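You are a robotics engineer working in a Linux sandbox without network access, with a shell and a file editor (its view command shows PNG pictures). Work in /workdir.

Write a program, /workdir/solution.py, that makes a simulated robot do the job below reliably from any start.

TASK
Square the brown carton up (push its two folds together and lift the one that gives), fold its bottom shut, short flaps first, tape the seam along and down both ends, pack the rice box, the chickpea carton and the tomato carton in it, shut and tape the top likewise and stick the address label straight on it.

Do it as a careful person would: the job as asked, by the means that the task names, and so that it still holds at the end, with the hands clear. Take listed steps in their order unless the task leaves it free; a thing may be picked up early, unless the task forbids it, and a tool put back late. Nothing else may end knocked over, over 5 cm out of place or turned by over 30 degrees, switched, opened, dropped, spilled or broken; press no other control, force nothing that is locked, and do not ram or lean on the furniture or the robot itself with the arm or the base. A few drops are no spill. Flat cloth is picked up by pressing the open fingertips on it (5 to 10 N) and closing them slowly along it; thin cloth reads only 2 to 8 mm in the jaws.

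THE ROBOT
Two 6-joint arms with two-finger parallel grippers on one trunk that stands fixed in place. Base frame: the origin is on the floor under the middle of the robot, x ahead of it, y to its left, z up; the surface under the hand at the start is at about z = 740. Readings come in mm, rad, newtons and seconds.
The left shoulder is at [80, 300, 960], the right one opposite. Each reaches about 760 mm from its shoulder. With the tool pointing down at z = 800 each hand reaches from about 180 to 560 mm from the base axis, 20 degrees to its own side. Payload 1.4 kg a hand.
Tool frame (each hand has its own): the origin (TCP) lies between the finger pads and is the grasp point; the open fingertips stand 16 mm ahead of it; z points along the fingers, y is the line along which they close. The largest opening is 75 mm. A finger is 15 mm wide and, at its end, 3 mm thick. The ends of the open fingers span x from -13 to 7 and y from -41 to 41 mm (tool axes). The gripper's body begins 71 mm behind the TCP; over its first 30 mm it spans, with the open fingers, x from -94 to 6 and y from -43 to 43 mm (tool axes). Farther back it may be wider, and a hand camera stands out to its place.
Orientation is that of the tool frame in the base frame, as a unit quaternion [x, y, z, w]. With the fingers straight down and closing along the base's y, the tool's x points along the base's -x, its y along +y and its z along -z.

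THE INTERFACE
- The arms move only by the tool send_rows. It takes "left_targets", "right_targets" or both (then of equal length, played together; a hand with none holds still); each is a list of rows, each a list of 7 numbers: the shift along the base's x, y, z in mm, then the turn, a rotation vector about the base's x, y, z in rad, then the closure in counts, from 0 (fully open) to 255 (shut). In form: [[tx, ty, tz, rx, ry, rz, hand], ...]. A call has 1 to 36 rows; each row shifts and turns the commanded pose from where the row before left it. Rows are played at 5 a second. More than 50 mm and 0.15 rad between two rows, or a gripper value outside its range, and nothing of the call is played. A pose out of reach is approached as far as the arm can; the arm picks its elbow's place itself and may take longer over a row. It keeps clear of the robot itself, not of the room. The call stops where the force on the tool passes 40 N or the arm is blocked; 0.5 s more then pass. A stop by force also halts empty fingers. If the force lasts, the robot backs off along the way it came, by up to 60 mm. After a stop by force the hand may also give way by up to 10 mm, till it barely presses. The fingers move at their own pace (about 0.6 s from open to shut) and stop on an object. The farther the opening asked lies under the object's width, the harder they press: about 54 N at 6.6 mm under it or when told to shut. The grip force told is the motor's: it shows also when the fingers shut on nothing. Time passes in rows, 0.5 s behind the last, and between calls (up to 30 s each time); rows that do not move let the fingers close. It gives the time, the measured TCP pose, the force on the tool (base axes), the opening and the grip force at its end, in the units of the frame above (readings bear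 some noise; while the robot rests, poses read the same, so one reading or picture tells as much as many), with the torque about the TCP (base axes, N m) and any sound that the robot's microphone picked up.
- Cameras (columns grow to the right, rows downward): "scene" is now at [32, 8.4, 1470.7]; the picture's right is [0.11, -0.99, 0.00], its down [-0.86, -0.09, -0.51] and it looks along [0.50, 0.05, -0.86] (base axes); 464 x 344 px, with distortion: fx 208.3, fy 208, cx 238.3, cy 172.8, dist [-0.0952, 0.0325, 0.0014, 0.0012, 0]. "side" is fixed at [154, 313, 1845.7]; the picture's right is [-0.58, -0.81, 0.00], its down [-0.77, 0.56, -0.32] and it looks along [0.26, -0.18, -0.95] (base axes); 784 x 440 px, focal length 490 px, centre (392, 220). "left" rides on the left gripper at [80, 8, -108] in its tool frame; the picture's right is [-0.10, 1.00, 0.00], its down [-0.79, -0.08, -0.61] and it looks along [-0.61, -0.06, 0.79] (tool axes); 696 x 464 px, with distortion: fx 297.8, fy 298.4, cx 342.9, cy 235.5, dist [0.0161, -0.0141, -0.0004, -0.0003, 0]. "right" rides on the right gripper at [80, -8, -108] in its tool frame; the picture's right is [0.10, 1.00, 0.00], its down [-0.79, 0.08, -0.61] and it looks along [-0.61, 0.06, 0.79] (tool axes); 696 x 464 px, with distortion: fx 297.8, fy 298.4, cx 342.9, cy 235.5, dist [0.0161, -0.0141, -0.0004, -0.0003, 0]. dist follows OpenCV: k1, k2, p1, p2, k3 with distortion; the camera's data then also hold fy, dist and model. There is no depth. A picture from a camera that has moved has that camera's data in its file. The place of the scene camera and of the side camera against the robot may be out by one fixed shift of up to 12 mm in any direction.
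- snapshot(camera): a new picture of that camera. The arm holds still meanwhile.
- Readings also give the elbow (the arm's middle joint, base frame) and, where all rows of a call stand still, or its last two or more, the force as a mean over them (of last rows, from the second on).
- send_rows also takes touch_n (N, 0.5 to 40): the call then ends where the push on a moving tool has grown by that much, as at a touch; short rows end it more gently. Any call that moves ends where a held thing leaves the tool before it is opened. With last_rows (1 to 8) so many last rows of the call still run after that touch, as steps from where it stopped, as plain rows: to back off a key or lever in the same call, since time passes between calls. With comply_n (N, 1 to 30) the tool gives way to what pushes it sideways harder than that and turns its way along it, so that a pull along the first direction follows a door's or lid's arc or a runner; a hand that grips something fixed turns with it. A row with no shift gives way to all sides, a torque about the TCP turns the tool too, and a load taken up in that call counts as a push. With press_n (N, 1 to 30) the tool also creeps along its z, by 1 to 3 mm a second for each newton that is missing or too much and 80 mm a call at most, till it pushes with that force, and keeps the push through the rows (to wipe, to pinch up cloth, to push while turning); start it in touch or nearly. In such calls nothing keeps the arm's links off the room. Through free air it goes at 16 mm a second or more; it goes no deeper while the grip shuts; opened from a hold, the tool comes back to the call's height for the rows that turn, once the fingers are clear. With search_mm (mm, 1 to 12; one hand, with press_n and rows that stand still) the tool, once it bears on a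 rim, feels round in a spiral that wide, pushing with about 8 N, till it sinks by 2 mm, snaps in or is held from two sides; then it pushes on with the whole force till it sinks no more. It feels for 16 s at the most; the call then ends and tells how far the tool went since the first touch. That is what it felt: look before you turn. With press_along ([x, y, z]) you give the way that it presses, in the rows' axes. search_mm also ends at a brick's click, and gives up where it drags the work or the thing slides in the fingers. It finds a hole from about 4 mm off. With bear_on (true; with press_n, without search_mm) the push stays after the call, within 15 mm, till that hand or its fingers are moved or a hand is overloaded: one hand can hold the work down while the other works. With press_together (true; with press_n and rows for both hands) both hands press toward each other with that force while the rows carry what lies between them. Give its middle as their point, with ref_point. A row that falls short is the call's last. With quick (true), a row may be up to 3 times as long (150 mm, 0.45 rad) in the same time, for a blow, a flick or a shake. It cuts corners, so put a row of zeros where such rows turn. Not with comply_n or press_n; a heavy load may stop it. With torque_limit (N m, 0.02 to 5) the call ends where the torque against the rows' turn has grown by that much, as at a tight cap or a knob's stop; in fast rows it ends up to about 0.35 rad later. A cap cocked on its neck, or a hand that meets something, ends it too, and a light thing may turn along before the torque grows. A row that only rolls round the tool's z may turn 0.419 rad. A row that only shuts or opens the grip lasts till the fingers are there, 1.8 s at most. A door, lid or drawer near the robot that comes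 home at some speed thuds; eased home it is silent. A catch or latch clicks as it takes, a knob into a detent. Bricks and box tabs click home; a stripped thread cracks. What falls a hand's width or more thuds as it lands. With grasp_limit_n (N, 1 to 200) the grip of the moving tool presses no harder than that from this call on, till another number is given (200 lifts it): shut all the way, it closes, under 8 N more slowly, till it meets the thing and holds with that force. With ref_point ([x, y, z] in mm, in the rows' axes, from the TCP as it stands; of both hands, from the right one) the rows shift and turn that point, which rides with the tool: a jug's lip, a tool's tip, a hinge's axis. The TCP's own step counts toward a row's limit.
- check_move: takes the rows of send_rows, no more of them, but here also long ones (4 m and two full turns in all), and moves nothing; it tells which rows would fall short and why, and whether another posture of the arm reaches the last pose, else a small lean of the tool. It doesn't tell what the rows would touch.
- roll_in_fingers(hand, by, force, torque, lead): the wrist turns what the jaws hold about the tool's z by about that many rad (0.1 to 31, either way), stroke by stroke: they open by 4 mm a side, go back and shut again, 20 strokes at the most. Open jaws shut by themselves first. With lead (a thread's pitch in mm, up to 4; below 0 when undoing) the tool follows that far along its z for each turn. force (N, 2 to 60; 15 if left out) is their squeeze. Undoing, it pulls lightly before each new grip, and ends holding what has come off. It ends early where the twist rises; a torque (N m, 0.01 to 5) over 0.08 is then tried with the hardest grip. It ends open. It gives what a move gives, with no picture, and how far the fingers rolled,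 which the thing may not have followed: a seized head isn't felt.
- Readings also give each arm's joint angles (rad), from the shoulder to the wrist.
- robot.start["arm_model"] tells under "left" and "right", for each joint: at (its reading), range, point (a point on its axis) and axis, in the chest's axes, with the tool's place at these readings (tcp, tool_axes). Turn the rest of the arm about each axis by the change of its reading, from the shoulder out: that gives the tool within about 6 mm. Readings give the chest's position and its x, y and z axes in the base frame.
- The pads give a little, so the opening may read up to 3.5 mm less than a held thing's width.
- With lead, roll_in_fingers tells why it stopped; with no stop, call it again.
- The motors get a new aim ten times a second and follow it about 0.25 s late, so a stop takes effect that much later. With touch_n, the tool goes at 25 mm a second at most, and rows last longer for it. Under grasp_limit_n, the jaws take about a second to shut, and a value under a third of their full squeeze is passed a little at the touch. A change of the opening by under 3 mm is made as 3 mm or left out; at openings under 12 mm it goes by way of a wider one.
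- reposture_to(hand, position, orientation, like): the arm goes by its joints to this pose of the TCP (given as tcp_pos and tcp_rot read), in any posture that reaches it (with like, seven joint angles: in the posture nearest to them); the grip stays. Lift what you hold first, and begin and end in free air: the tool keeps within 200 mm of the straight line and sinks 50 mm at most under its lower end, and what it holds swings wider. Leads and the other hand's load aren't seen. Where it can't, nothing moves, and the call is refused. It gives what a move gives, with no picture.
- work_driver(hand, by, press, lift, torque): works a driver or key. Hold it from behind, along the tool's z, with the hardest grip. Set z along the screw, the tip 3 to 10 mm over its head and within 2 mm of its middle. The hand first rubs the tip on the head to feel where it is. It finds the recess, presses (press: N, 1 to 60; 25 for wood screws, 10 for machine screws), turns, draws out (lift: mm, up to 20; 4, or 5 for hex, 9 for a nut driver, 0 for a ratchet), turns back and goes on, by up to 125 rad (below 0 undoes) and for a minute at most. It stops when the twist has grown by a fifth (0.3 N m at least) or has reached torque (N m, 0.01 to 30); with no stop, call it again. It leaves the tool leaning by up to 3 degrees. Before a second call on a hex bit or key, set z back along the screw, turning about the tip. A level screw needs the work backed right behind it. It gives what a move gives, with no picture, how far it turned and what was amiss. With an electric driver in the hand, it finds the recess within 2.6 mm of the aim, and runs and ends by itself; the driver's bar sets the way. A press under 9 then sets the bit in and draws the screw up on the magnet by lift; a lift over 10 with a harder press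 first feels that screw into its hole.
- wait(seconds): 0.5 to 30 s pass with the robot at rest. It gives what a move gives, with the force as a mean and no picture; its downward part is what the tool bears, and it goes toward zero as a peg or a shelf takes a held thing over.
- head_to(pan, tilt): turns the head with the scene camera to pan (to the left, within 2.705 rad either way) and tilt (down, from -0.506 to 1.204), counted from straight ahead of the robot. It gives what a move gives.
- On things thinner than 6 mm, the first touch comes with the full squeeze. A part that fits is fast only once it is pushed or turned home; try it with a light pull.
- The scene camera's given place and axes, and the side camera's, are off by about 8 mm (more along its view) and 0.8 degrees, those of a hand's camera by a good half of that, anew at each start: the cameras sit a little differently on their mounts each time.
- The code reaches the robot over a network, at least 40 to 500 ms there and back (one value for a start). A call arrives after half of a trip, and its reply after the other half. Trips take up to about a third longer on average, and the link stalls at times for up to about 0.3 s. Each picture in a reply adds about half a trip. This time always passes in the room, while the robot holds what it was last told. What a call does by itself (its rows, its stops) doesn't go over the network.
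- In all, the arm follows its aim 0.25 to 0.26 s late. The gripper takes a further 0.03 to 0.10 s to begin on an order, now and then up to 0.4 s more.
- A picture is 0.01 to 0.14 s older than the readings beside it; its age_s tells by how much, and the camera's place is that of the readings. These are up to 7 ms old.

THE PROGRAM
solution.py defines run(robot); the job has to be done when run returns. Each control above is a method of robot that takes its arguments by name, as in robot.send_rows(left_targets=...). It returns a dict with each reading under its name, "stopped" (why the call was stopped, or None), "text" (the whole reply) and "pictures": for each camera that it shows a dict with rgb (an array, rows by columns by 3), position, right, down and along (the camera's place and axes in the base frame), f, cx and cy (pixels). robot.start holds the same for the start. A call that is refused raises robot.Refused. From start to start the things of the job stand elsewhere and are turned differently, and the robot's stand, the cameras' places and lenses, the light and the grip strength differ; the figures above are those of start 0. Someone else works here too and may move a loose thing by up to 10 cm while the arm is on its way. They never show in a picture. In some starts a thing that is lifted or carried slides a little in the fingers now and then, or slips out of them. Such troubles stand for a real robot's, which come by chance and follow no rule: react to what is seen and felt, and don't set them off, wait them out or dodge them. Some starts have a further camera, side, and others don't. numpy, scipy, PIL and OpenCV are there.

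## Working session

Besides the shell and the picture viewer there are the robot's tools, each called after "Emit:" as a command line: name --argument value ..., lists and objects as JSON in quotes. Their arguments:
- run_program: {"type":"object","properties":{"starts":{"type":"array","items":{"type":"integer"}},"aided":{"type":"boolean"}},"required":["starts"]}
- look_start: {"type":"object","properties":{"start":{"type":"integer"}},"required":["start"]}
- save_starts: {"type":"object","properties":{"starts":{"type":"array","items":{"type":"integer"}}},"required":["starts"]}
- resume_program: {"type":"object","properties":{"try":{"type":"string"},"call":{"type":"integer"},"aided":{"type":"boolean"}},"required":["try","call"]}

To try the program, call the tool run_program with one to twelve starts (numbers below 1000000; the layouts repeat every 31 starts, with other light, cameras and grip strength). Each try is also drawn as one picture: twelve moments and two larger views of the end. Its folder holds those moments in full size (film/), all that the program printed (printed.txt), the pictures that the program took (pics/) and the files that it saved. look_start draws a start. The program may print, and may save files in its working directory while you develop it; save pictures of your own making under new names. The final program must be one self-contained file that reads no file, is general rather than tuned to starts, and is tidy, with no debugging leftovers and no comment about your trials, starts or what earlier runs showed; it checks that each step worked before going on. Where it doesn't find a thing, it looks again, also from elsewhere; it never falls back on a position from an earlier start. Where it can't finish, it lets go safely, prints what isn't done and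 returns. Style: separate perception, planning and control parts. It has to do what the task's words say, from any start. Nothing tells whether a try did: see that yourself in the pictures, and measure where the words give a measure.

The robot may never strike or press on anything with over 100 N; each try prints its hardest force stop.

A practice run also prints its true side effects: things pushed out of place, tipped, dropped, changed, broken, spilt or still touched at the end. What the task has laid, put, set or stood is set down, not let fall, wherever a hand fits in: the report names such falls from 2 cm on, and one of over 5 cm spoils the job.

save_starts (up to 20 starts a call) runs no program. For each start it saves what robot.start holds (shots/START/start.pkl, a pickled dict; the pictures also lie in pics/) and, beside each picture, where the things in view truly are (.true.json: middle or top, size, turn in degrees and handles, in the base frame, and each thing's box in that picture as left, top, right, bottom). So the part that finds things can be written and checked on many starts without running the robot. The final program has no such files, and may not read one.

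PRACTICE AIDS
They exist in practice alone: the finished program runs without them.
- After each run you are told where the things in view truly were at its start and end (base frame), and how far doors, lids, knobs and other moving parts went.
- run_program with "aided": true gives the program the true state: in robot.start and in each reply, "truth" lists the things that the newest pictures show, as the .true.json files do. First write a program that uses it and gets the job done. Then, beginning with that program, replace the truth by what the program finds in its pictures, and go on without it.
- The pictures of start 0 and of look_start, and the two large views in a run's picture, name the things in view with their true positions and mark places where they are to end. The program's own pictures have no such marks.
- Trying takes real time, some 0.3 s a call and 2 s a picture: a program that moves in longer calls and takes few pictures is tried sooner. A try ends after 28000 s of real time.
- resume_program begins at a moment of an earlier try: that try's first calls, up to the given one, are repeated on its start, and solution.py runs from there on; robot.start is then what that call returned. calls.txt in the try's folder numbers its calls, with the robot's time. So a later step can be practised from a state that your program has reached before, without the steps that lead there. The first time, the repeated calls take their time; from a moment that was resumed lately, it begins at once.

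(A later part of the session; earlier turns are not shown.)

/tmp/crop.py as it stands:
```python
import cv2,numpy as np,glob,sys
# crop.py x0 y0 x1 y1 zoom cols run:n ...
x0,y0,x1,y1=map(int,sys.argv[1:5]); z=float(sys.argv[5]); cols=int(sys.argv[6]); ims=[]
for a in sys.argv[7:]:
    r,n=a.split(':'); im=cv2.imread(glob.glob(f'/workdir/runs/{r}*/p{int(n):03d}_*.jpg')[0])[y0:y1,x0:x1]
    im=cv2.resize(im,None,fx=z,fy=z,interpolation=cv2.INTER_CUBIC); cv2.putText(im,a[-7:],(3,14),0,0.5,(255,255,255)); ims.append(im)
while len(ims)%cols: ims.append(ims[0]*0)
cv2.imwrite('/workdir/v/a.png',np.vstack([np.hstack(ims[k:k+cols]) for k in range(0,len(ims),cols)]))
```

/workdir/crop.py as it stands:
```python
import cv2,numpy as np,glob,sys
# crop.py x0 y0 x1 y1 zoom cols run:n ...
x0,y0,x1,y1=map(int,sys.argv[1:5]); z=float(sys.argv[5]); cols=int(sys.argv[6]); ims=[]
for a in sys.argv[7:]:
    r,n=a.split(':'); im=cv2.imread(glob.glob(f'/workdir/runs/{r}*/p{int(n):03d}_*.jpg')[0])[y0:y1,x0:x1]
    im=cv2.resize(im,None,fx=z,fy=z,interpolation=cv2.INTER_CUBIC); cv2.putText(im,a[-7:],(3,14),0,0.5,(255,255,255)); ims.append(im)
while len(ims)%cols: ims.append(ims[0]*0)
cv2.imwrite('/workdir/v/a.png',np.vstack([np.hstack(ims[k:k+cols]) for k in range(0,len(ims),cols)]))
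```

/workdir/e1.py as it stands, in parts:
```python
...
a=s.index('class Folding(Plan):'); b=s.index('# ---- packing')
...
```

```bash
cd /workdir && cat src/05_camera.py
```

```text
# ---------------------------------------------------------------- perception: pictures and outlines

class View:
    """One picture, freed of its distortion, with its camera's place. error: how the camera truly sits on its mount."""

    def __init__(self, pic, zoom, error=np.zeros(6)):
        lens = np.array([[pic["f"], 0, pic["cx"]], [0, pic.get("fy", pic["f"]), pic["cy"]], [0, 0, 1.0]])
        self.size = tuple(int(n * zoom * 1.1) for n in pic["rgb"].shape[1::-1])
        self.focal, self.middle = pic["f"] * zoom, np.array(self.size) / 2
        ideal = np.array([[self.focal, 0, self.middle[0]], [0, self.focal, self.middle[1]], [0, 0, 1.0]])
        maps = cv2.initUndistortRectifyMap(lens, np.array(pic.get("dist", np.zeros(5)), float), None, ideal, self.size, cv2.CV_32FC1)
        self.rgb = cv2.remap(pic["rgb"].astype(np.float32), *maps, cv2.INTER_LINEAR, borderMode=cv2.BORDER_REPLICATE)
        self.inside = cv2.remap(np.ones(pic["rgb"].shape[:2], np.float32), *maps, cv2.INTER_LINEAR) > 0.99
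        self.told = np.array(pic["position"], float), Rot.from_matrix(
            np.column_stack([pic["right"], pic["down"], pic["along"]])).as_matrix()
        self.origin, self.axes = compose(self.told, pose_of(error))

    def project(self, points):
        """Pixels of base-frame points (any leading shape)."""
        c = (np.asarray(points, float) - self.origin) @ self.axes
        return c[..., :2] / np.maximum(c[..., 2:], 10.0) * self.focal + self.middle

    def pixels(self):
        return np.dstack(np.meshgrid(*map(np.arange, self.size)))

    def on_level(self, pixels, height):
        """Where the pixels' rays come to that height."""
        d = (np.asarray(pixels, float) - self.middle) / self.focal @ self.axes.T[:2] + self.axes[:, 2]
        return self.origin + d * (height - self.origin[2]) / d[..., 2:]

    def sample(self, image, points):
        return lookup(image, self.project(points))

    def shows(self, points):
        """Whether all these points lie well within the picture."""
        within = cv2.erode(self.inside.astype(np.float32), np.ones((7, 7)), borderValue=0)
        return self.sample(within, points[None]).min() > 0.5

    def mask(self, solids):
        """1 where these solids show; each is given by the points of its convex hull."""
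        mask = np.zeros(self.size[::-1], np.uint8)
        for solid in solids:
            cv2.fillConvexPoly(mask, cv2.convexHull(np.round(self.project(solid) * 8).astype(np.int32)), 1, shift=3)
        return mask

    def covered(self, spheres, margin):
        """Where these spheres may show."""
        mask, depths = np.zeros(self.size[::-1], np.uint8), (spheres[:, :3] - self.origin) @ self.axes[:, 2]
        for pixel, radius, depth in zip(self.project(spheres[:, :3]), spheres[:, 3] + margin, depths):
            if depth > 30:
                slant = np.hypot(1, np.linalg.norm(pixel - self.middle) / self.focal)
                cv2.circle(mask, tuple(int(x) for x in pixel), int(radius / depth * self.focal * min(slant, 1.5)), 1, -1)
        return mask > 0


def lookup(image, pixels):
    pixels = np.asarray(pixels, np.float32)
    return cv2.remap(image, pixels[..., 0], pixels[..., 1], cv2.INTER_LINEAR)


def grid(origin, row_step, column_step, rows, columns):
    r, c = np.mgrid[:rows, :columns]
    return np.asarray(origin, float) + r[..., None] * row_step + c[..., None] * column_step


def outline(view, solids):
    """Points along the outline of some solids, as weights of their corners, and the outward normals in the picture."""
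    pixels, ends = view.project(np.vstack(solids)), np.cumsum([0] + [len(solid) for solid in solids])
    weights, normals = [], []
    for first, last in zip(ends, ends[1:]):
        hull = first + cv2.convexHull(pixels[first:last].astype(np.float32), returnPoints=False)[:, 0]
        for i, j in zip(hull, np.roll(hull, -1)):
            d = pixels[j] - pixels[i]
            count = int(np.clip(np.linalg.norm(d) / 3, 1, 60))
            share = (np.arange(count) + 0.5) / count
            weights.append(np.zeros((count, len(pixels))))
            weights[-1][:, i], weights[-1][:, j] = 1 - share, share
            normals += [vec(d[1], -d[0]) / (np.linalg.norm(d) + 1e-9)] * count
    weights, normals = np.vstack(weights), np.array(normals)
    beside = view.project(weights @ np.vstack(solids)) + 1.8 * normals
    free = lookup(view.mask(solids).astype(np.float32), beside[None])[0] < 0.5
    return weights[free], normals[free]


def snap(view, evidence, shape, guess, leeway, reach):
    """Fits the outline of shape(parameters), a list of solids, to where the evidence drops, within reach pixels.
    leeway: how far each parameter may be off. Gives the parameters and the share of the visible outline that was found."""
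    guess, leeway, known = np.array(guess, float), np.array(leeway, float), (evidence != 0).astype(np.float32)
    x, found = guess.copy(), 0.0
    for span in (reach, (reach + 3) / 2, 3, 3):
        weights, normals = outline(view, shape(x))
        points = lambda p: view.project(weights @ np.vstack(shape(p)))
        at, offsets = points(x), np.arange(-span - 3, span + 3.1, 0.5)
        lines = at[:, None] + normals[:, None] * offsets[:, None]
        sums, seen = np.cumsum(lookup(evidence, lines), 1), np.cumsum(lookup(known, lines), 1)
        seen, offsets = seen[:, 10:-2] - seen[:, 2:-10] > 7.5, offsets[6:-6] + 0.25
        steps = (2 * sums[:, 6:-6] - sums[:, :-12] - sums[:, 12:]) / 12 * seen
        peak = np.argmax(steps * (1 - 0.3 * (offsets / span) ** 2), 1)
        height = steps[np.arange(len(at)), peak]
        near = np.maximum(steps - 0.7 * height[:, None], 0) * (np.abs(offsets - offsets[peak, None]) < 2.1)
        wanted, strength = near @ offsets / (near.sum(1) + 1e-9), np.clip(height * 4 - 0.6, 0, 1)
        slopes = np.column_stack([np.sum((points(x + step) - at) * normals, 1) * 100 for step in np.diag(leeway / 100)])
        trust = strength
        for scale in np.geomspace(span, max(span / 4, 1.2), 6):
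            move = np.linalg.solve(slopes.T * trust @ slopes + 2 * np.eye(len(x)), slopes.T * trust @ wanted - 2 * (x - guess) / leeway)
            trust = strength / (1 + ((wanted - slopes @ move) / scale) ** 2) ** 2
        visible = max(np.sum(seen[:, len(offsets) // 2]), len(at) / 3)
        x, found = x + move * leeway, np.sum(strength * (np.abs(wanted - slopes @ move) < 1.5)) / visible
    return x, found


def slide(view, layers, reach):
    """layers: pairs of evidence and solids, each hiding those before it. Finds the shift of up to reach pixels at which
    they cover most evidence; gives the sum of that, its mean over the pixels that bear any, and the shift on the table."""
    masks = [view.mask(solids) for _, solids in layers]
    u, v, width, height = cv2.boundingRect(np.bitwise_or.reduce(masks))
    if not width:
        return -np.inf, -1.0, np.zeros(2)
    hidden, total, known = np.zeros((height, width), np.float32), 0, 0
    for (evidence, _), mask in zip(layers[::-1], masks[::-1]):
        shown = mask[v:v + height, u:u + width] * (1 - hidden)
        hidden += shown
        around = np.pad(evidence, reach)[v:v + height + 2 * reach, u:u + width + 2 * reach]
        total = total + cv2.matchTemplate(around, shown, cv2.TM_CCORR)
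        known = known + cv2.matchTemplate((around != 0).astype(np.float32), shown, cv2.TM_CCORR)
    _, score, _, at = cv2.minMaxLoc(total)
    middle = np.vstack(layers[-1][1]).mean(0)
    shift = view.on_level(view.project(middle) + at - reach, middle[2]) - middle
    return score, score / max(known[at[::-1]], hidden.sum() / 2), shift[:2]


def search(view, look, guesses, reach):
    """Slides look(parameters), a list of layers, from each guess; the first two parameters are a place on the table.
    Gives the best sum of evidence, its mean and the parameters."""
    found = []
    for guess in guesses:
        x = np.array(guess, float)
        for span in (reach, 6):
            score, mean, shift = slide(view, look(x), span)
            x[:2] += shift
        found.append((score, mean, x))
    return max(found, key=lambda result: result[0])


def disc(centre, radius, axes=np.eye(3), length=0.0):
    """The corners of a round plate or cylinder about the third axis."""
    rim = [(radius * np.cos(a), radius * np.sin(a), z) for a in np.arange(16) * np.pi / 8 for z in {-length / 2, length / 2}]
    return centre + np.array(rim) @ axes.T


class Colours:
    """Evidence for each colour in a view: from -1 (another colour) to 1, and 0 where nothing can be told."""

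    def __init__(self, view, hidden, grey):
        """grey: how the grey table shows to this camera."""
        r, g, b = np.moveaxis(view.rgb / grey, -1, 0)
        total = r + b + 0.08
        red, yellow = (r - g) / total, (g - b) / total
        warm = red + yellow
        tests = {"card": [(warm - 0.14) / 0.14],
                 "grey": [(0.14 - warm) / 0.1],
                 "red": [(red - 0.26) / 0.12, (red - 2 * yellow) / 0.15],
                 "orange": [(warm - 0.4 + 0.5 * np.maximum(r - 1.25, 0)) / 0.08, (2 * yellow - red) / 0.1, (1.5 * red - yellow) / 0.08],
                 "yellow": [(yellow - 0.13) / 0.08, (yellow - 1.6 * red - 0.02) / 0.06],
                 "white": [(b - 1.15) / 0.35],
                 "dark": [(0.72 - r) / 0.25]}
        self.known = view.inside & ~hidden
        self.tests = tests

    def __getitem__(self, colour):
        return (np.clip(np.min(self.tests[colour], 0) + 1e-6, -1, 1) * self.known).astype(np.float32)

    def filled(self, colour, gaps, rim=0):
        """The same with print of up to so many pixels filled in, and the white within rim pixels of the colour counted in."""
        image = np.where(self.known, self[colour], -1)
        image = np.maximum(image, np.minimum(cv2.dilate(image, np.ones((2 * rim + 1,) * 2)), self["white"]))
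        return (cv2.morphologyEx(image, cv2.MORPH_CLOSE, np.ones((gaps | 1,) * 2)) * self.known).astype(np.float32)
```

```bash
cd /workdir && awk '/^=== MARK/{k=$5} k==6' runs/101_start373/log.txt | cut -c1-200 | sed -n 176,215p; awk '/^=== MARK/{k=$5} k==6' runs/101_start373/log.txt | cut -c1-200 | sed -n 1,22p | grep saw; python3 - <<'E'
from PIL import Image
ims=[Image.open(f'runs/101_start373/p{n:03d}_scene.jpg').crop((180,40,464,230)) for n in (202,255,307)]
ims+=[Image.open(f'runs/101_start373/p{n:03d}_right.jpg').resize((284,190)) for n in (193,)]
w,h=ims[0].size
W=Image.new('RGB',(w*6,h*6))
for i,im in enumerate(ims): W.paste(im.resize((w*3,h*3),Image.BICUBIC),((i%2)*w*3,(i//2)*h*3))
W.save('v/a.png')
E
```

```text
     roller [134.6  -0.1 -46.5] off [-14.4  16.5  -6.8]
297 t653.1 | r [450 181 936] e[-3.4 18.7 -5.3] r[5 0 6] F[-1 8 -3] o21.9 
     roller [134.5   0.1 -47.5] off [-14.4  16.5  -6.8]
298 t654.6 | l [466 -90 882] e[41.7 -36.6 51.8] r[-10 -12 -2] F[0 2 20] o0.0 | r [448 209 943] e[-1.7 -1. -10. ] r[1 1 0] F[-2 -2 -2] o21.9 
299 t656.8 | l [506 -128 985] e[4.8 0.4 0.9] r[0 0 0] F[-1 1 0] o0.0 
300 t665.0 | l [135 565 990] e[-1.1 -0.7 -2.3] r[0 0 0] F[0 0 0] o0.0 
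301 t668.2 | r [456 112 1190] e[-3.6  2.5 -14.2] r[-1 1 0] F[0 0 -5] o21.9 heard: snap
   cut:  snap
302 t678.2 | r [671 -600 1128] e[-1.5  1.2 -18.1] r[3 2 0] F[-4 1 -6] o21.9 
303 t680.0 | r [653 -591 983] e[0. 0. 0.] r[0 0 0] F[0 0 1] o0.0 heard: thud ; stopped in row 6 (right hand): the held thing left the tool; the commanded pose is now the measured one
!!! Dropped('the right hand lost what it held')
304 t681.4 | r [643 -581 1033] e[-0.6 1.3 5.3] r[0 -1 0] F[-1 0 0] o0.0 
305 t682.2 | r [642 -580 1035] e[0. 0. 0.] r[0 0 0] F[-2 0 -1] o0.0 right OUT: row 1 (row 1: the arm can't take that pose from this posture; short by 22.0 mm and 0.087 rad)
306 t688.6 | r [135 -565 990] e[-0.8 -0.9 -2.8] r[0 0 0] F[0 -1 0] o0.0 
307 picture scene
   saw tape [ 819 -722 -149] [0.14, -0.0] 
309 picture scene
   saw tape [ 814 -709 -147] [0.14, -0.01] 
311 picture scene
   saw tape [ 456 -557    5] [0.15, -0.02] 
313 picture scene
   C=0 tip 90 [ 456.3 -108.6] 95.0   (4577 0.85 0.73)  
314 picture scene
   saw tape [ 819 -727 -149] [0.14, 0.0] 
316 picture scene
   saw tape [ 805 -708 -129] [0.14, -0.01] 
318 picture scene
   saw tape [ 531 -557  155] [0.2, 0.0] 
!!! Failure('the tape gun is not to be seen')
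320 picture scene
   C=0 tip 90 [ 456.3 -108.5] 95.0   (4570 0.85 0.75)  
321 picture scene
   saw tape [ 818 -774  124] [0.16, 0.0] 
323 picture scene
   saw tape [ 826 -724 -178] [0.15, -0.0] 
325 picture scene
   saw tape [ 519 -569  131] [0.22, -0.06] 
!!! Failure('the tape gun is not to be seen')
!!! robot)
         ~~~^^^^^^^
   saw tape [ 556 -547  -87] [0.75, 0.67] 
   saw tape [ 559 -556  -89] [0.85, 0.85] ERR [-1.2  0.8 -5.6] 0
   saw tape [ 561 -557  -89] [0.84, 0.82] ERR [ 0.7  0.4 -5.3] 0
```

View /workdir/v/a.png

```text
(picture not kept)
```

```bash
cd /workdir && cat src/30_job.py
```

```text
# ---------------------------------------------------------------- control: the steps of the job

class Job:
    """Each step looks first at what is there, so that it can be tried again."""

    def __init__(self, robot):
        self.room = Room()
        self.hands = Hands(robot, self.room)
        self.eyes = Eyes(self.hands, self.room)
        self.holding = {}  # hand: the thing's name, the grasp and where the hand took the thing
        self.packing = {}  # the grasp and the pitch of each item that has been on its way into the carton
        self.gun_home = None  # where the head saw the gun at first, and where the hand took it
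        self.workplace = self.turning = None

    def steps(self):
        return [("find the things", self.survey),
                ("make room", self.make_room),
                ("square the carton", self.square),
                ("stand it bottom up", self.stand),
                ("fold the short bottom flaps", self.fold_short),
                ("fold the long bottom flaps", self.fold_long),
                ("tape the bottom", self.tape),
                ("turn the carton over", self.turn_over),
                ("spread the short top flaps", self.spread),
                *[("pack the " + name, lambda name=name: self.pack(name)) for name in ITEMS],
                ("shut the top", self.shut_top),
                ("tape the top", self.tape),
                ("stick the label on", self.label)]

    def persist(self, step, tries=3):
        """Tries a step again where it fails; a slip counts as half a try."""
        while True:
            try:
                return step()
            except (Failure, self.hands.robot.Refused) as failure:
                print('!!!', repr(failure))  # DEV
                tries -= 0.5 if isinstance(failure, Dropped) else 1
                if tries <= 0:
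                    raise
                self.let_go()

    def let_go(self):
        """Puts back what the hands hold, takes them away, and looks for what fell from them and for the carton."""
        H = self.hands
        for hand in HANDS:
            p, R = H.pose(hand)
            if np.linalg.norm(p - REST[hand][0]) > 30:
                H.go(hand, (p - R[:, 2] * 20 + EZ * 35, R), speed=80)
                H.settle(hand)
        for hand in HANDS:
            if len(H.held[hand]):
                with contextlib.suppress(Dropped):
                    self.put(hand, self.holding[hand][2])
        self.rest(*HANDS)
        while self.holding:
            name, _, self.room.poses[name] = self.holding.popitem()[1]
            self.eyes.on_table(name)
        if self.workplace:
            self.eyes.find_carton()

    def rest(self, *hands):
        for hand in hands:
            if np.linalg.norm(self.hands.pose(hand)[0] - REST[hand][0]) > 30:
                self.hands.settle(hand)
                self.hands.move(hand, REST[hand])

    def survey(self):
        for hand in HANDS:
            if hand not in self.eyes.mounts:
                self.eyes.check_hand(hand)
        self.rest(*HANDS)
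        self.eyes.survey()

    # ---- things in one hand

    def reach_for(self, name, planner):
        """Brings the hand over a thing, looking twice on the way. Gives the plan and the tool's pose for the grasp."""
        H, hand = self.hands, HAND_FOR[name]
        H.set_opening(hand, 60 if name == GUN else 75)
        for within in (35, 50, 50):
            plan = planner().checked()
            H.move(hand, drawn_back(compose(self.room.poses[name], plan.grasp), 75))
            seen = self.eyes.close_up(hand, name, within)
            if seen is not None:
                H.go(hand, drawn_back(compose(seen, plan.grasp), 48), speed=120, rest=1)
                H.settle(hand)
                seen = self.eyes.close_up(hand, name, within)
            if seen is not None:
                return plan, compose(seen, plan.grasp)
            self.rest(hand)
            self.eyes.find(name)
        raise Failure("the %s is not under the hand" % name)

    def pick(self, name, planner):
        """Takes a thing by the grasp of a plan, which is made anew if the thing is not where it was. Gives the plan."""
        H, room, hand = self.hands, self.room, HAND_FOR[name]
        plan, tool = self.reach_for(name, planner)
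        H.go(hand, drawn_back(tool, 35), speed=80, rest=1)
        if name == GUN:
            tool = self.over_table(hand, tool)
        reached = H.go(hand, tool, speed=80, rest=1)
        width = H.grip(hand, 0, rest=4, grasp_limit_n=200 if name == GUN else 45) if reached else 0
        if name in ITEMS and abs(width + 1 - room.sizes[name][2]) < 5:
            room.lay_on_side(name)
        elif abs(width + 1 - 2 * room.parts(name)[0].half[1]) < 7:
            (p, R), seen = inverse(plan.grasp), room.poses.pop(name)
            self.holding[hand] = name, plan.grasp, compose(tool, (p, R))
            if name == GUN and self.gun_home is None:
                self.gun_home = seen, self.holding[hand][2]
            H.load(hand, room.spheres(name, (p, R)), [(EZ * GUN_WEIGHT, p + R @ GUN_MASS_CENTRE) if name == GUN else (EZ * 2.5, p)])
            H.go(hand, raised(tool, 70), speed=120)
            return plan
        H.grip(hand, 75)
        H.go(hand, raised(tool, 75))
        raise Failure("the %s is not in the fingers as it should be" % name)

    def over_table(self, hand, tool):
        """Feels for the table on both sides of the gun's handle; gives the grasp with the fingertips just over it."""
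        H = self.hands
        H.go(hand, drawn_back(tool, -30), touch_n=6)
        higher = H.pose(hand)[0][2] + 6 - tool[0][2]
        print('   table felt', round(higher, 1))  # DEV
        return drawn_back(tool, higher) if higher < 28 else tool

    def set_down(self, hand, tool, opening):
        """Lowers what the hand holds till it rests, and opens."""
        H = self.hands
        H.go(hand, raised(tool, 12), speed=120, rest=1)
        H.settle(hand)
        H.go(hand, raised(tool, -22), touch_n=4)
        print('   rests', H.pose(hand)[0][2] - tool[0][2])  # DEV
        H.load(hand)
        H.set_opening(hand, opening)
        H.go(hand, H.pose(hand), rest=3)
        del self.holding[hand]

    def put(self, hand, place):
        H, (name, grasp, _) = self.hands, self.holding[hand]
        tool = compose(place, grasp)
        H.move(hand, raised(tool, 65))
        self.set_down(hand, tool, 60 if name == GUN else 75)
        self.room.poses[name] = place
        H.go(hand, raised(tool, 75), speed=150)
        H.settle(hand)

    def relocate(self, name, planner):
        self.put(HAND_FOR[name], self.pick(name, planner).place)
        self.rest(HAND_FOR[name])
        self.eyes.find(name)

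    def clear_away(self, name, keep_clear):
        room = self.room
        if clearance(keep_clear, [part.moved(room.poses[name]) for part in room.parts(name)]) < 12:
            if best_fitness(room, name, room.poses[name], grasps_of(room, name)) < 0.1:
                self.ready(name, grasps_of(room, name), keep_clear)
            self.relocate(name, lambda: Parking(room, name, working_grasps(room, name), keep_clear, for_now=True))

    def make_room(self):
        room = self.room
        self.workplace = fittest((Workplace(room, *place) for place in Workplace.PLACES), 0.5).checked()
        print('   workplace', np.append(self.workplace.flat.centre[:2], self.workplace.flat.psi))  # DEV
        keep_clear = self.workplace.keep_clear
        self.clear_away(CHICKPEA, keep_clear)
        self.clear_away(RICE, keep_clear)
        for_gun = Parking(room, GUN, [TAPING_GRASP], keep_clear)
        if for_gun.fit <= 0:
            for_gun = Parking(room.imagined(room.carton, TOMATO), GUN, [TAPING_GRASP], keep_clear, for_now=True).checked()
        with_gun = np.vstack([keep_clear, room.spheres(GUN, for_gun.place) + vec(0, 0, 0, 20)])
        if Parking(room, TOMATO, [], with_gun, for_now=True).fit <= 0:
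            self.clear_away(GUN, keep_clear)
        self.clear_away(TOMATO, with_gun)
        self.clear_away(GUN, keep_clear)

    def draw_near(self, name, wanted):
        """Slides a thing that lies out of a grasp's reach towards the arm."""
        H, hand = self.hands, HAND_FOR[name]
        plan = Fetching(self.room, name, wanted).checked()
        H.set_opening(hand, 0)
        H.move(hand, raised(plan.path[0], 50))
        level = self.touch_down(hand, plan.path[0])
        H.go(hand, pressed(raised(plan.path[0], level), plan.PUSH), speed=40, rest=1)
        H.go(hand, *[raised(pose, level) + ([(plan.pull, TIP)],) for pose in plan.path], speed=50, rest=1)
        p, R = H.pose(hand)
        H.go(hand, (p + EZ * 10, plan.path[-1][1]), (p + EZ * 70, plan.path[-1][1]), speed=120)
        self.rest(hand)
        self.eyes.find(name)

    def ready(self, name, wanted, keep_clear=Workplace.ZONE):
        """Looks for a thing and, if none of the wanted grasps can take it there, brings it where one can."""
        room = self.room
        self.eyes.find(name)
        for _ in range(4):
            if best_fitness(room, name, room.poses[name], wanted) > 0.15:
                return
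            around = np.vstack([keep_clear, room.spheres(name, room.poses[name]) + vec(0, 0, 0, 45)])
            in_way = [other for other in HAND_FOR if other != name and other in room.poses and best_fitness(
                room.imagined(room.carton, other), name, room.poses[name], wanted) > 0.15]
            if Parking(room, name, wanted, keep_clear, for_now=True).fit > 0:
                self.relocate(name, lambda: Parking(room, name, wanted, keep_clear, for_now=True))
            elif in_way and Parking(room, in_way[0], [], around, for_now=True).fit > 0:
                self.clear_away(in_way[0], around)
            else:
                self.draw_near(name, wanted)
        raise Failure("the %s cannot be taken" % name)

    def return_gun(self):
        room = self.room
        if self.gun_home is None:
            return
        seen, home = self.gun_home
        for shift in range(0, 200, 20):
            place = room.carton.but(xy=room.carton.centre + EY * shift, psi=90 if shift else room.carton.psi)
            if clearance(room.spheres(GUN, seen), place.parts()) > 35:
                break
        self.bring(place)
        self.rest(*HANDS)
        self.ready(GUN, [g for g in grasps_of(room, GUN) if grasp_fitness(room, GUN, home, g) > 0.1] or grasps_of(room, GUN))
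        self.relocate(GUN, lambda: Moving(room, GUN, home))
        if np.linalg.norm(room.poses[GUN][0] - seen[0]) > 30:
            raise Failure("the tape gun is not back in its place")

    # ---- the carton

    def confirm(self, *states):
        """Finds the carton, with the arms out of the way if need be; it has to be in the first of these states."""
        if self.eyes.find_carton(*states) != 0:
            self.rest(*HANDS)
            found = self.eyes.find_carton(*states)
            if found != 0:
                raise Failure("the carton is not to be seen" if found is None else "the carton has not followed")

    def approach(self, planner):
        """Takes the hands to where a plan for the carton begins; plans anew if the carton is not where it was."""
        H = self.hands
        for tried in range(3):
            plan = planner().checked()
            for hand, path in plan.paths.items():
                H.set_opening(hand, plan.opening)
                H.move(hand, path[0])
            if tried == 2 or not self.eyes.carton_moved():
                return plan
            self.rest(*HANDS)
            self.confirm()

    def touch_down(self, hand, pose):
        """Brings a fingertip down on what lies at that pose; gives how much higher its readings are there."""
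        H = self.hands
        H.go(hand, raised(pose, 20), speed=120, rest=1)
        H.settle(hand)
        H.go(hand, raised(pose, -22), touch_n=4)
        return H.pose(hand)[0][2] - pose[0][2]

    def drag(self, goal):
        H = self.hands
        paths = self.approach(lambda: Dragging(self.room, goal)).paths
        level = {h: self.touch_down(h, paths[h][1]) for h in HANDS}
        print('   level', level)  # DEV
        H.play({h: [pressed(raised(pose, level[h]), 6) for pose in paths[h][1:-1]] for h in HANDS}, speed=60, rest=1)
        H.play({h: paths[h][-1:] for h in HANDS}, speed=120)
        H.settle(*HANDS)
        self.confirm(between(self.room.carton, goal, 0.8))

    def square(self):
        H, room = self.hands, self.room
        if not room.carton.flat:
            return
        self.confirm()
        for _ in range(3):
            if room.carton.distance(self.workplace.flat) > 25:
                self.drag(self.workplace.flat)
        plan = self.approach(lambda: Squaring(room))
        left = plan.carton.left
        H.set_opening("right", 4)
        level = self.touch_down("left", plan.outside("left"))
        H.bear("left", raised(plan.outside("left"), level), 3)
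        level = self.touch_down("right", plan.outside("right"))
        H.go("right", raised(plan.outside("right"), level + 2.5))
        H.shift("right", left * (2 * plan.OUTSIDE + 30), touch_n=4)
        drift = {h: H.tip(h) - plan.fold(h, 0) - left * SIDE[h] * 3 for h in HANDS}
        print('   drift', drift, level, 'span', H.span())  # DEV

        def squeeze(*steps, **options):
            H.play({h: [plan.squeezing(h, drift[h], *step) for step in steps] for h in HANDS}, **options)
            print('   span %.1f of %.1f' % (H.span(), plan.span(steps[-1][0])))  # DEV
            if steps[-1][0] < 30 and H.span() < plan.span(steps[-1][0]) - 18:
                raise Failure("a fingertip slipped over its fold")

        for steps in (((0, 0), (0, 5)), ((2, 8), (6, 11)), ((12, 15), (18, 19))):
            squeeze(*steps, speed=15, rest=1)
        squeeze((20, 6), (30, 5), (45, 5), speed=70)
        squeeze((60, 4), (75, 4), (90, 4), speed=70)
        H.go("right", plan.bending(drift["right"], 90, 7), plan.bending(drift["right"], 104, 8), speed=30)
        p, R = H.pose("left")
        H.go("left", (p + EZ * 8, R), (p + left * 40 + EZ * 60, R), speed=120)
        opened = room.carton = plan.carton.but(flat=False, xy=plan.carton.centre + left * (drift["left"] @ left))
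        self.rest("left")
        H.go("right", *[plan.bending(drift["right"], *step) for step in ((112, 7), (120, 6), (plan.BEYOND, 4))],
             speed=60, rest=2)
        H.go("right", *[plan.bending(drift["right"], *step) for step in ((120, 4), (110, 4), (100, 3), (97, 0, 15))], speed=60)
        H.shift("right", EZ * 30 - left * 60, speed=100)
        H.settle("right")
        self.confirm(opened, plan.carton)

    def transfer(self, planner, goal):
        """Clamps the carton between the hands and takes it to the goal."""
        H, room = self.hands, self.room
        if planner(room, goal).fit < 0.1:
            free = planner(room.imagined(room.carton, GUN, *ITEMS), goal).checked()
            for name in [name for name in (*ITEMS, GUN) if name in room.poses]:
< truncated lines 312-443 >
...   raise Failure("the carton has slid from under the fingertips")

    def spread(self):
        H, room = self.hands, self.room
        if room.carton.short == 0:
            self.bring_for(Filling, Filling.PLACES, 0.6)
        paths = self.approach(lambda: Spreading(room)).paths
        H.play(paths, speed=90, rest=1)
        H.play({h: [raised(paths[h][-2], 20), raised(paths[h][-3], 70)] for h in HANDS}, speed=120)
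        H.settle(*HANDS)
        before, room.carton = room.carton, room.carton.but(short=Carton.SPREAD)
        self.rest(*HANDS)
        self.confirm(room.carton, before)

    def shut_top(self):
        if self.room.carton.long[0] == 0:
            self.fold_over_items()
        self.fold_long()

    def fold_over_items(self):
        """The items leave room to crease the left short flap only; the right one is held till a long flap covers it."""
        H, room = self.hands, self.room
        paths = self.approach(lambda: Creasing(room, np.linspace(-76, 85, 10), 28)).paths
        c = room.carton
        hold, deep = short_flap_path("right", c, [97], 28)[0], short_flap_path("left", c, (100, 118, 135, 152) + Creasing.HOME)
        plan = Folding(room.imagined(c.but(short=Carton.CREASED)), -1, 0, -25, hold).checked()
        H.play(paths, speed=90)
        H.go("right", hold, speed=50)
        H.bear("right", hold, 15)
        self.arrived("right", hold, "short")
        H.go("left", *deep, speed=70, rest=2)
        self.eyes.peek()  # DEV
        H.go("left", *deep[::-1], raised(short_flap_path("left", c, [60])[0], 70), speed=120)
        H.settle("left")
        room.carton = plan.carton
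        H.move("left", plan.paths["left"][0])
        H.go("left", plan.paths["left"][1], speed=70)
        H.play({"left": plan.arc[:4], "right": plan.against(H.goal["right"], 15)[:4]}, speed=70)
        self.eyes.peek()  # DEV
        H.go("right", hold, (hold[0] - hold[1][:, 2] * 140, hold[1]), speed=140)
        H.settle("right")
        H.go("left", *plan.arc[4:], speed=70)
        self.crease(plan)

    # ---- packing

    def pack(self, name):
        H, room, hand = self.hands, self.room, HAND_FOR[name]
        if name in self.packing and not self.eyes.on_table(name) and self.packed(name):
            return
        self.ready(name, working_grasps(room, name))
        self.confirm()
        if max(option[0] for option in Packing.options(room, name)) < 0.2:
            self.bring_for(Filling, Filling.PLACES, 0.6)
        self.packing[name] = self.pick(name, lambda: Packing(room, name)).choice
        way = Packing.way(room, name, *self.packing[name])
        H.move(hand, way[0])
        if self.eyes.carton_moved():
            raise Failure("the carton is no longer where it was")
        H.go(hand, *way[1:-1], speed=110)
        self.set_down(hand, way[-1], H.opening(hand) + 8)
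        H.go(hand, *way[-2:0:-1], speed=120)
        H.settle(hand)
        if not self.packed(name):
            raise Failure("the %s is not in the carton" % name)

    def packed(self, name):
        """Looks into the carton for an item."""
        hand, c = HAND_FOR[name], self.room.carton
        self.hands.move(hand, Packing.way(self.room, name, *self.packing[name])[1])
        share = self.eyes.share(hand, COLOUR_OF[name], c.inside().corners())
        print('   share', name, round(share, 3))  # DEV
        self.rest(hand)
        self.confirm()
        if share < 0.02 or self.room.carton.distance(c) > 40:
            return False
        self.room.poses.pop(name, None)
        return True

    # ---- tape and label

    def tape(self):
        H, room = self.hands, self.room
        self.bring_for(Taping, Taping.PLACES, 0.5)
        self.ready(GUN, [TAPING_GRASP])
        self.confirm()
        self.pick(GUN, lambda: Taking(room, GUN, TAPING_GRASP))
        strip = Strip(H, self.eyes, Taping(room).checked())
        strip.run()
        self.put("right", self.holding["right"][2])
        self.rest("right")
        self.eyes.find(GUN)
        self.confirm(room.carton, room.carton.untaped())
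        if self.eyes.taped_share() < 0.9:
            raise Failure("the tape does not cover the seam")

    def take_label(self, plan):
        H = self.hands
        H.set_opening("left", 26)
        H.move("left", plan.taking(self.room.poses[FEEDER], 45, 85))
        label = self.eyes.label_close_up(self.room.poses[FEEDER])
        if label is None:
            raise Failure("the label is not before the hand")
        H.go("left", plan.taking(label, 40, 50), speed=80, rest=1)
        H.settle("left")
        label = self.eyes.label_close_up(label) or label
        H.go("left", plan.taking(label, 30), speed=80, rest=1)
        H.settle("left")
        for back in (0, 5, 10):
            H.go("left", plan.taking(label, back), speed=50, rest=1)
            if H.grip("left", 0, grasp_limit_n=30) < 2:
                break
            H.grip("left", 26)
        else:
            H.go("left", plan.taking(label, 40), speed=80)
            raise Failure("the feeder is between the fingers")
        H.picture("left")  # DEV
        if not (H.go("left", plan.taking(label, back, 25), speed=30) and H.go("left", plan.taking(label, back, 90), speed=60)):
            raise Dropped("the label has left the fingers")
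        if self.eyes.share("left", "white", FEEDER_PARTS[1].moved(label).corners()) > 0.5:
            H.grip("left", 26)
            raise Failure("the label has not come off")

    def label(self):
        H, room = self.hands, self.room
        self.confirm()
        if self.eyes.find_label() is not None:
            return
        self.eyes.find(FEEDER)
        plan = Labelling(room).checked()
        self.take_label(plan)
        H.move("left", plan.laying(100))
        H.go("left", plan.laying(70, -13), speed=60, rest=1)
        H.settle("left")
        H.picture("scene")  # DEV
        H.go("left", *[plan.laying(z, -13 * min(z / 48, 1) ** 2) for z in (60, 45, 30, 15, 6)], speed=40)
        H.picture("scene")  # DEV
        H.set_opening("right", 0)
        H.move("right", raised(plan.pressing(-35, 0), 40))
        level = self.touch_down("right", plan.pressing(-35, 0))
        H.go("right", pressed(raised(plan.pressing(-35, 0), level), 5), speed=40)
        H.grip("left", 14)
        H.go("left", plan.laying(8, 30), speed=20)
        H.go("left", plan.laying(40, 80), speed=80)
        self.rest("left")
        H.picture("scene")  # DEV
        for spot in ((-42, 22), (-42, -22), (0, -22), (0, 22), (42, 22), (42, -22)):
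            H.shift("right", EZ * 22, speed=100)
            H.go("right", raised(plan.pressing(*spot), level + 12), speed=100)
            H.go("right", raised(plan.pressing(*spot), level - 12), touch_n=4)
            H.goal["right"] = H.pose("right")
        H.shift("right", EZ * 50, speed=100)
        self.rest("right")
        self.confirm()
        if self.eyes.find_label() is None:
            raise Failure("the label is not on the carton")


class Strip:
    """Lays one strip of tape with the gun that the right hand holds."""

    def __init__(self, hands, eyes, plan):
        self.hands, self.eyes, self.plan = hands, eyes, plan
        self.begun = False

    def run(self):
        H = self.hands
        self.begin()
        try:
            self.first_half()
            self.second_half()
        except Failure:
            H.play({hand: [H.pose(hand)] for hand in HANDS}, speed=80)
            self.free_left()
            H.settle("right")
            H.go("right", *self.plan.off(H.pose("right")), speed=120)
            H.settle("right")
            raise
        self.cut()

    def free_left(self):
        """Lifts the left hand off the carton and takes it away."""
        H = self.hands
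        if np.linalg.norm(H.pose("left")[0] - REST["left"][0]) > 30:
            H.go("left", H.goal["left"], raised(H.goal["left"], 45), speed=100)
            H.settle("left")
            H.move("left", REST["left"])

    def roll(self, *steps, **options):
        """Low on a wall the tape may part on the end of the other strip, which does no harm."""
        self.hands.go("right", *[self.plan.at(*step) for step in steps], **options)
        roller(self, self.plan)  # DEV
        if self.begun and steps[-1][1] > -35 and "snap" in self.hands.heard():
            raise Failure("the tape has parted")

    def steady(self, step):
        """Brings the free roller to a place, against the pull of the tape."""
        self.roll(step, speed=40, rest=1)
        self.hands.settle("right")
        self.roll(step, speed=40, rest=1)

    def miss(self, along, height):
        return self.plan.roller(self.hands.pose("right")) - vec(along, 0, height)

    def correct(self, axis, along, height):
        """Corrects the roller's readings on one axis by the place where it is known to touch; gives by how much."""
        miss = self.miss(along, height)
        self.plan.offset[axis] += miss[axis]
        if abs(self.plan.offset[axis] - self.plan.USUAL_OFFSET[axis]) > 48 or np.linalg.norm(miss) > 42:
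            raise Failure("the roller is not on the carton")
        return abs(miss[axis])

    def feel(self, axis, step):
        """Pushes the roller against the carton till it stays where it is expected."""
        for _ in range(3):
            self.roll(step, speed=30, rest=1)
            if self.correct(axis, *step[:2]) < 8:
                return
        raise Failure("the carton gives way to the roller")

    def line_up(self):
        """Corrects the roller's readings by where it is seen."""
        plan = self.plan
        roller = plan.roller(self.hands.pose("right"))
        seen = self.eyes.find_roller(plan.carton, plan.carton.point(*roller + EZ * plan.carton.rim))
        if seen is not None:
            plan.offset[:2] += roller[:2] - seen

    def begin(self):
        """Finds the roller's height on the table, holds the long flaps down and sets the roller in line with the seam."""
        H, plan = self.hands, self.plan
        H.move("right", plan.beside(60))
        H.go("right", plan.beside(18), speed=80, rest=1)
        H.settle("right")
        H.go("right", plan.beside(-35), touch_n=4)
        plan.offset[2] += plan.roller(H.pose("right"))[2] - plan.roller(plan.beside(0))[2]
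        roller(self, self.plan)  # DEV
        self.line_up()
        H.go("right", plan.beside(30), plan.at(-plan.WALL - 45, 10, plan.FIRST_NOSE), speed=100, rest=1)
        H.settle("right")
        H.set_opening("left", 75)
        H.move("left", plan.on_seam(80, 56))
        H.go("left", plan.on_seam(48, 47), *[pressed(plan.on_seam(z, tilt), force) for z, tilt, force in
                                             ((25, 42, 4), (2, 40, 10))], speed=50)
        H.bear("left", plan.on_seam(0, 40), 16)
        self.roll((-plan.WALL - 22, 0, plan.FIRST_NOSE), speed=80, rest=1)
        self.line_up()

    def lay(self, start, end, speed, slack=False):
        """Rolls on to the end. If the tape is not heard to run, the roller is set on anew at the start, and harder.
        slack: the tape may have been drawn out already."""
        back = unit(vec(*start[3])) * (-10, 10)
        for harder in (1.0, 1.3):
            if harder > 1:
                print('   NO RIP')  # DEV
                self.roll(*[(*np.add(step[:2], back), step[2]) for step in (end, start)], start[:3], speed=40)
                self.roll((*start[:3], np.multiply(start[3], harder)), speed=30, rest=1)
            push = np.multiply(end[3], harder)
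            self.roll((*end[:3], push), speed=speed, rest=1)
            sounds, short = self.hands.heard(), self.miss(*end[:2])[2]
            if end[1] < start[1] and short > 3:
                self.roll((end[0], end[1] - min(short, 20), end[2], push), speed=speed, rest=1)
                sounds += self.hands.heard()
            if "rip" in (sounds if self.begun else sounds.rpartition("snap")[2]):
                self.begun = True
                return
        if not slack:
            raise Failure("the tape does not run")

    def first_half(self):
        H, plan, r = self.hands, self.plan, ROLLER_RADIUS
        wall, tail, nose, corner = -plan.WALL, -plan.TAIL, plan.FIRST_NOSE, -Carton.END + 16
        self.roll((wall - 22, 0, nose), (wall - 22, tail, nose), speed=80, rest=1)
        self.roll((wall + 6, tail, nose), speed=30)
        self.feel(0, (wall, tail, nose, plan.RIGHT_WALL))
        self.lay((wall, tail, nose, plan.RIGHT_WALL), (wall, -12, nose, plan.RIGHT_WALL), 22)
        self.roll((wall, -6, nose, (4, 0)), (wall, -2, nose, (1, 0)), speed=30)
        for height in (r + 12, r + 24):
            self.roll((wall - 2, height, nose), (corner + 5, height - 2, nose), speed=40, rest=1)
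            if self.miss(corner, height)[0] > -9:
                break
        self.roll((corner + 5, r - 4, nose), speed=30, rest=1)
        self.feel(2, (corner, r, nose, plan.TOP))
        self.line_up()
        self.lay((corner, r, nose, plan.TOP), self.stop(0), 40)
        self.eyes.peek()  # DEV
        H.go("left", plan.on_seam(5, 40), plan.on_seam(60, 50), speed=100)
        H.settle("left")
        H.room.carton = plan.carton.taped()
        H.move("left", REST["left"])

    def stop(self, k):
        along, nose = self.plan.stops[k]
        return along, ROLLER_RADIUS, nose, self.plan.TOP

    def second_half(self):
        H, plan, r = self.hands, self.plan, ROLLER_RADIUS
        end, wall, level = Carton.END, plan.WALL, plan.level
        self.roll(self.stop(1), speed=60)
        for k in range(1, len(plan.stops)):
            if k > 1:
                self.lay(self.stop(k - 1), self.stop(k), 50)
            self.feel(2, self.stop(k))
            self.line_up()
        H.set_opening("left", 0)
        H.move("left", raised(plan.hold, 35))
        H.go("left", plan.hold, pressed(plan.hold, 18), speed=50, rest=1)
        if self.miss(end, r)[0] < -11:
            self.roll((end - 7, r, level, plan.TOP), speed=30)
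        self.roll((end - 4, r, level, (0, 1)), (wall + 10, r + 2, level - 3), speed=40)
        top, bottom = (wall, -19, level - 7, plan.LEFT_WALL), (wall, -plan.TAIL, level - 13, plan.LEFT_WALL)
        self.steady((wall + 12, *top[1:3]))
        H.play({"left": [plan.bracing(plan.hold)], "right": [plan.at(wall - 3, *top[1:3])]}, speed=30)
        self.feel(0, top)
        self.eyes.peek()  # DEV
        self.lay(top, bottom, 22, slack=True)
        self.eyes.peek()  # DEV
        H.play({"left": [pressed(plan.hold, 18)], "right": [plan.at(wall + 10, *bottom[1:3])]}, speed=40)
        self.free_left()

    def cut(self):
        """Drawn away from the wall, the tape parts at the blade."""
        wall, tail = self.plan.WALL, self.plan.TAIL
        self.hands.go("right", *[self.plan.at(*step) for step in (
            (wall + 20, -tail, 50), (wall + 60, 20 - tail, 35), (wall + 60, 70, 20))], speed=120)
        print('   cut:', self.hands.heard())  # DEV
        self.hands.settle("right")
```

```bash
cd /workdir && cat ev.py; ls shots | wc -l; ls shots | tr '\n' ' ' | cut -c1-600; ls runs | wc -l; ls -d runs/*/p006_scene.pkl | wc -l; python3 crop.py 90 120 190 180 8 2 101_start368:6 
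```

```text
import sys; sys.path.insert(0,'/workdir')
exec(open('/workdir/lib.py').read())
import pickle,builtins
class FH(Hands):
    def __init__(s,d,room):
        s.read=d['read']; s.room=room; s.held=d['held']; s.d=d
        class R: head_to=lambda *a,**k:None
        s.robot=R()
    def picture(s,cam): return s.d['pic']
def load_room(st):
    room=Room(); vars(room).update(st); room.poses=dict(room.poses); c=st['carton'] and dict(st['carton'])
    room.carton=c and Carton(c.pop('centre'),**c); return room
Eyes.count=lambda s:None
LAST={}
Eyes.told=lambda s,name,x,*a: LAST.update(x=np.array(x),a=[float(v) for v in a if np.isscalar(v)])
Eyes.told_carton=lambda s,*a: LAST.setdefault('fits',[]).append(a)
Eyes.told_roller=lambda s,*a:None
def eyes_at(run,n):
    d=pic(run,n); room=load_room(d['room']); E=Eyes(FH(d,room),room)
    sts=sorted(glob.glob(rundir(run)+'/state*.pkl')); st=pickle.load(open(sts[1],'rb'))
    vars(E).update(st['eyes']); E.pan=0.0
    return E,d
def draw(view,solids,im=None,col=(0,255,0),z=1):
    if im is None: im=cv2.resize(np.clip(view.rgb[...,::-1],0,255).astype(np.uint8),None,fx=z,fy=z,interpolation=cv2.INTER_CUBIC)
    for s in solids: cv2.polylines(im,[cv2.convexHull(np.round((view.project(s)+0.5)*z-0.5).astype(np.int32))],True,col,1)
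    return im
def evim(e,z=1): return cv2.resize(cv2.cvtColor((e*127+128).clip(0,255).astype(np.uint8),cv2.COLOR_GRAY2BGR),None,fx=z,fy=z,interpolation=cv2.INTER_NEAREST)
39
0 1 10 100 102 106 109 11 111 12 13 14 15 16 17 18 19 2 20 21 22 23 24 25 26 27 28 29 3 30 4 5 6 7 8 9 93 95 98 
207
117
```

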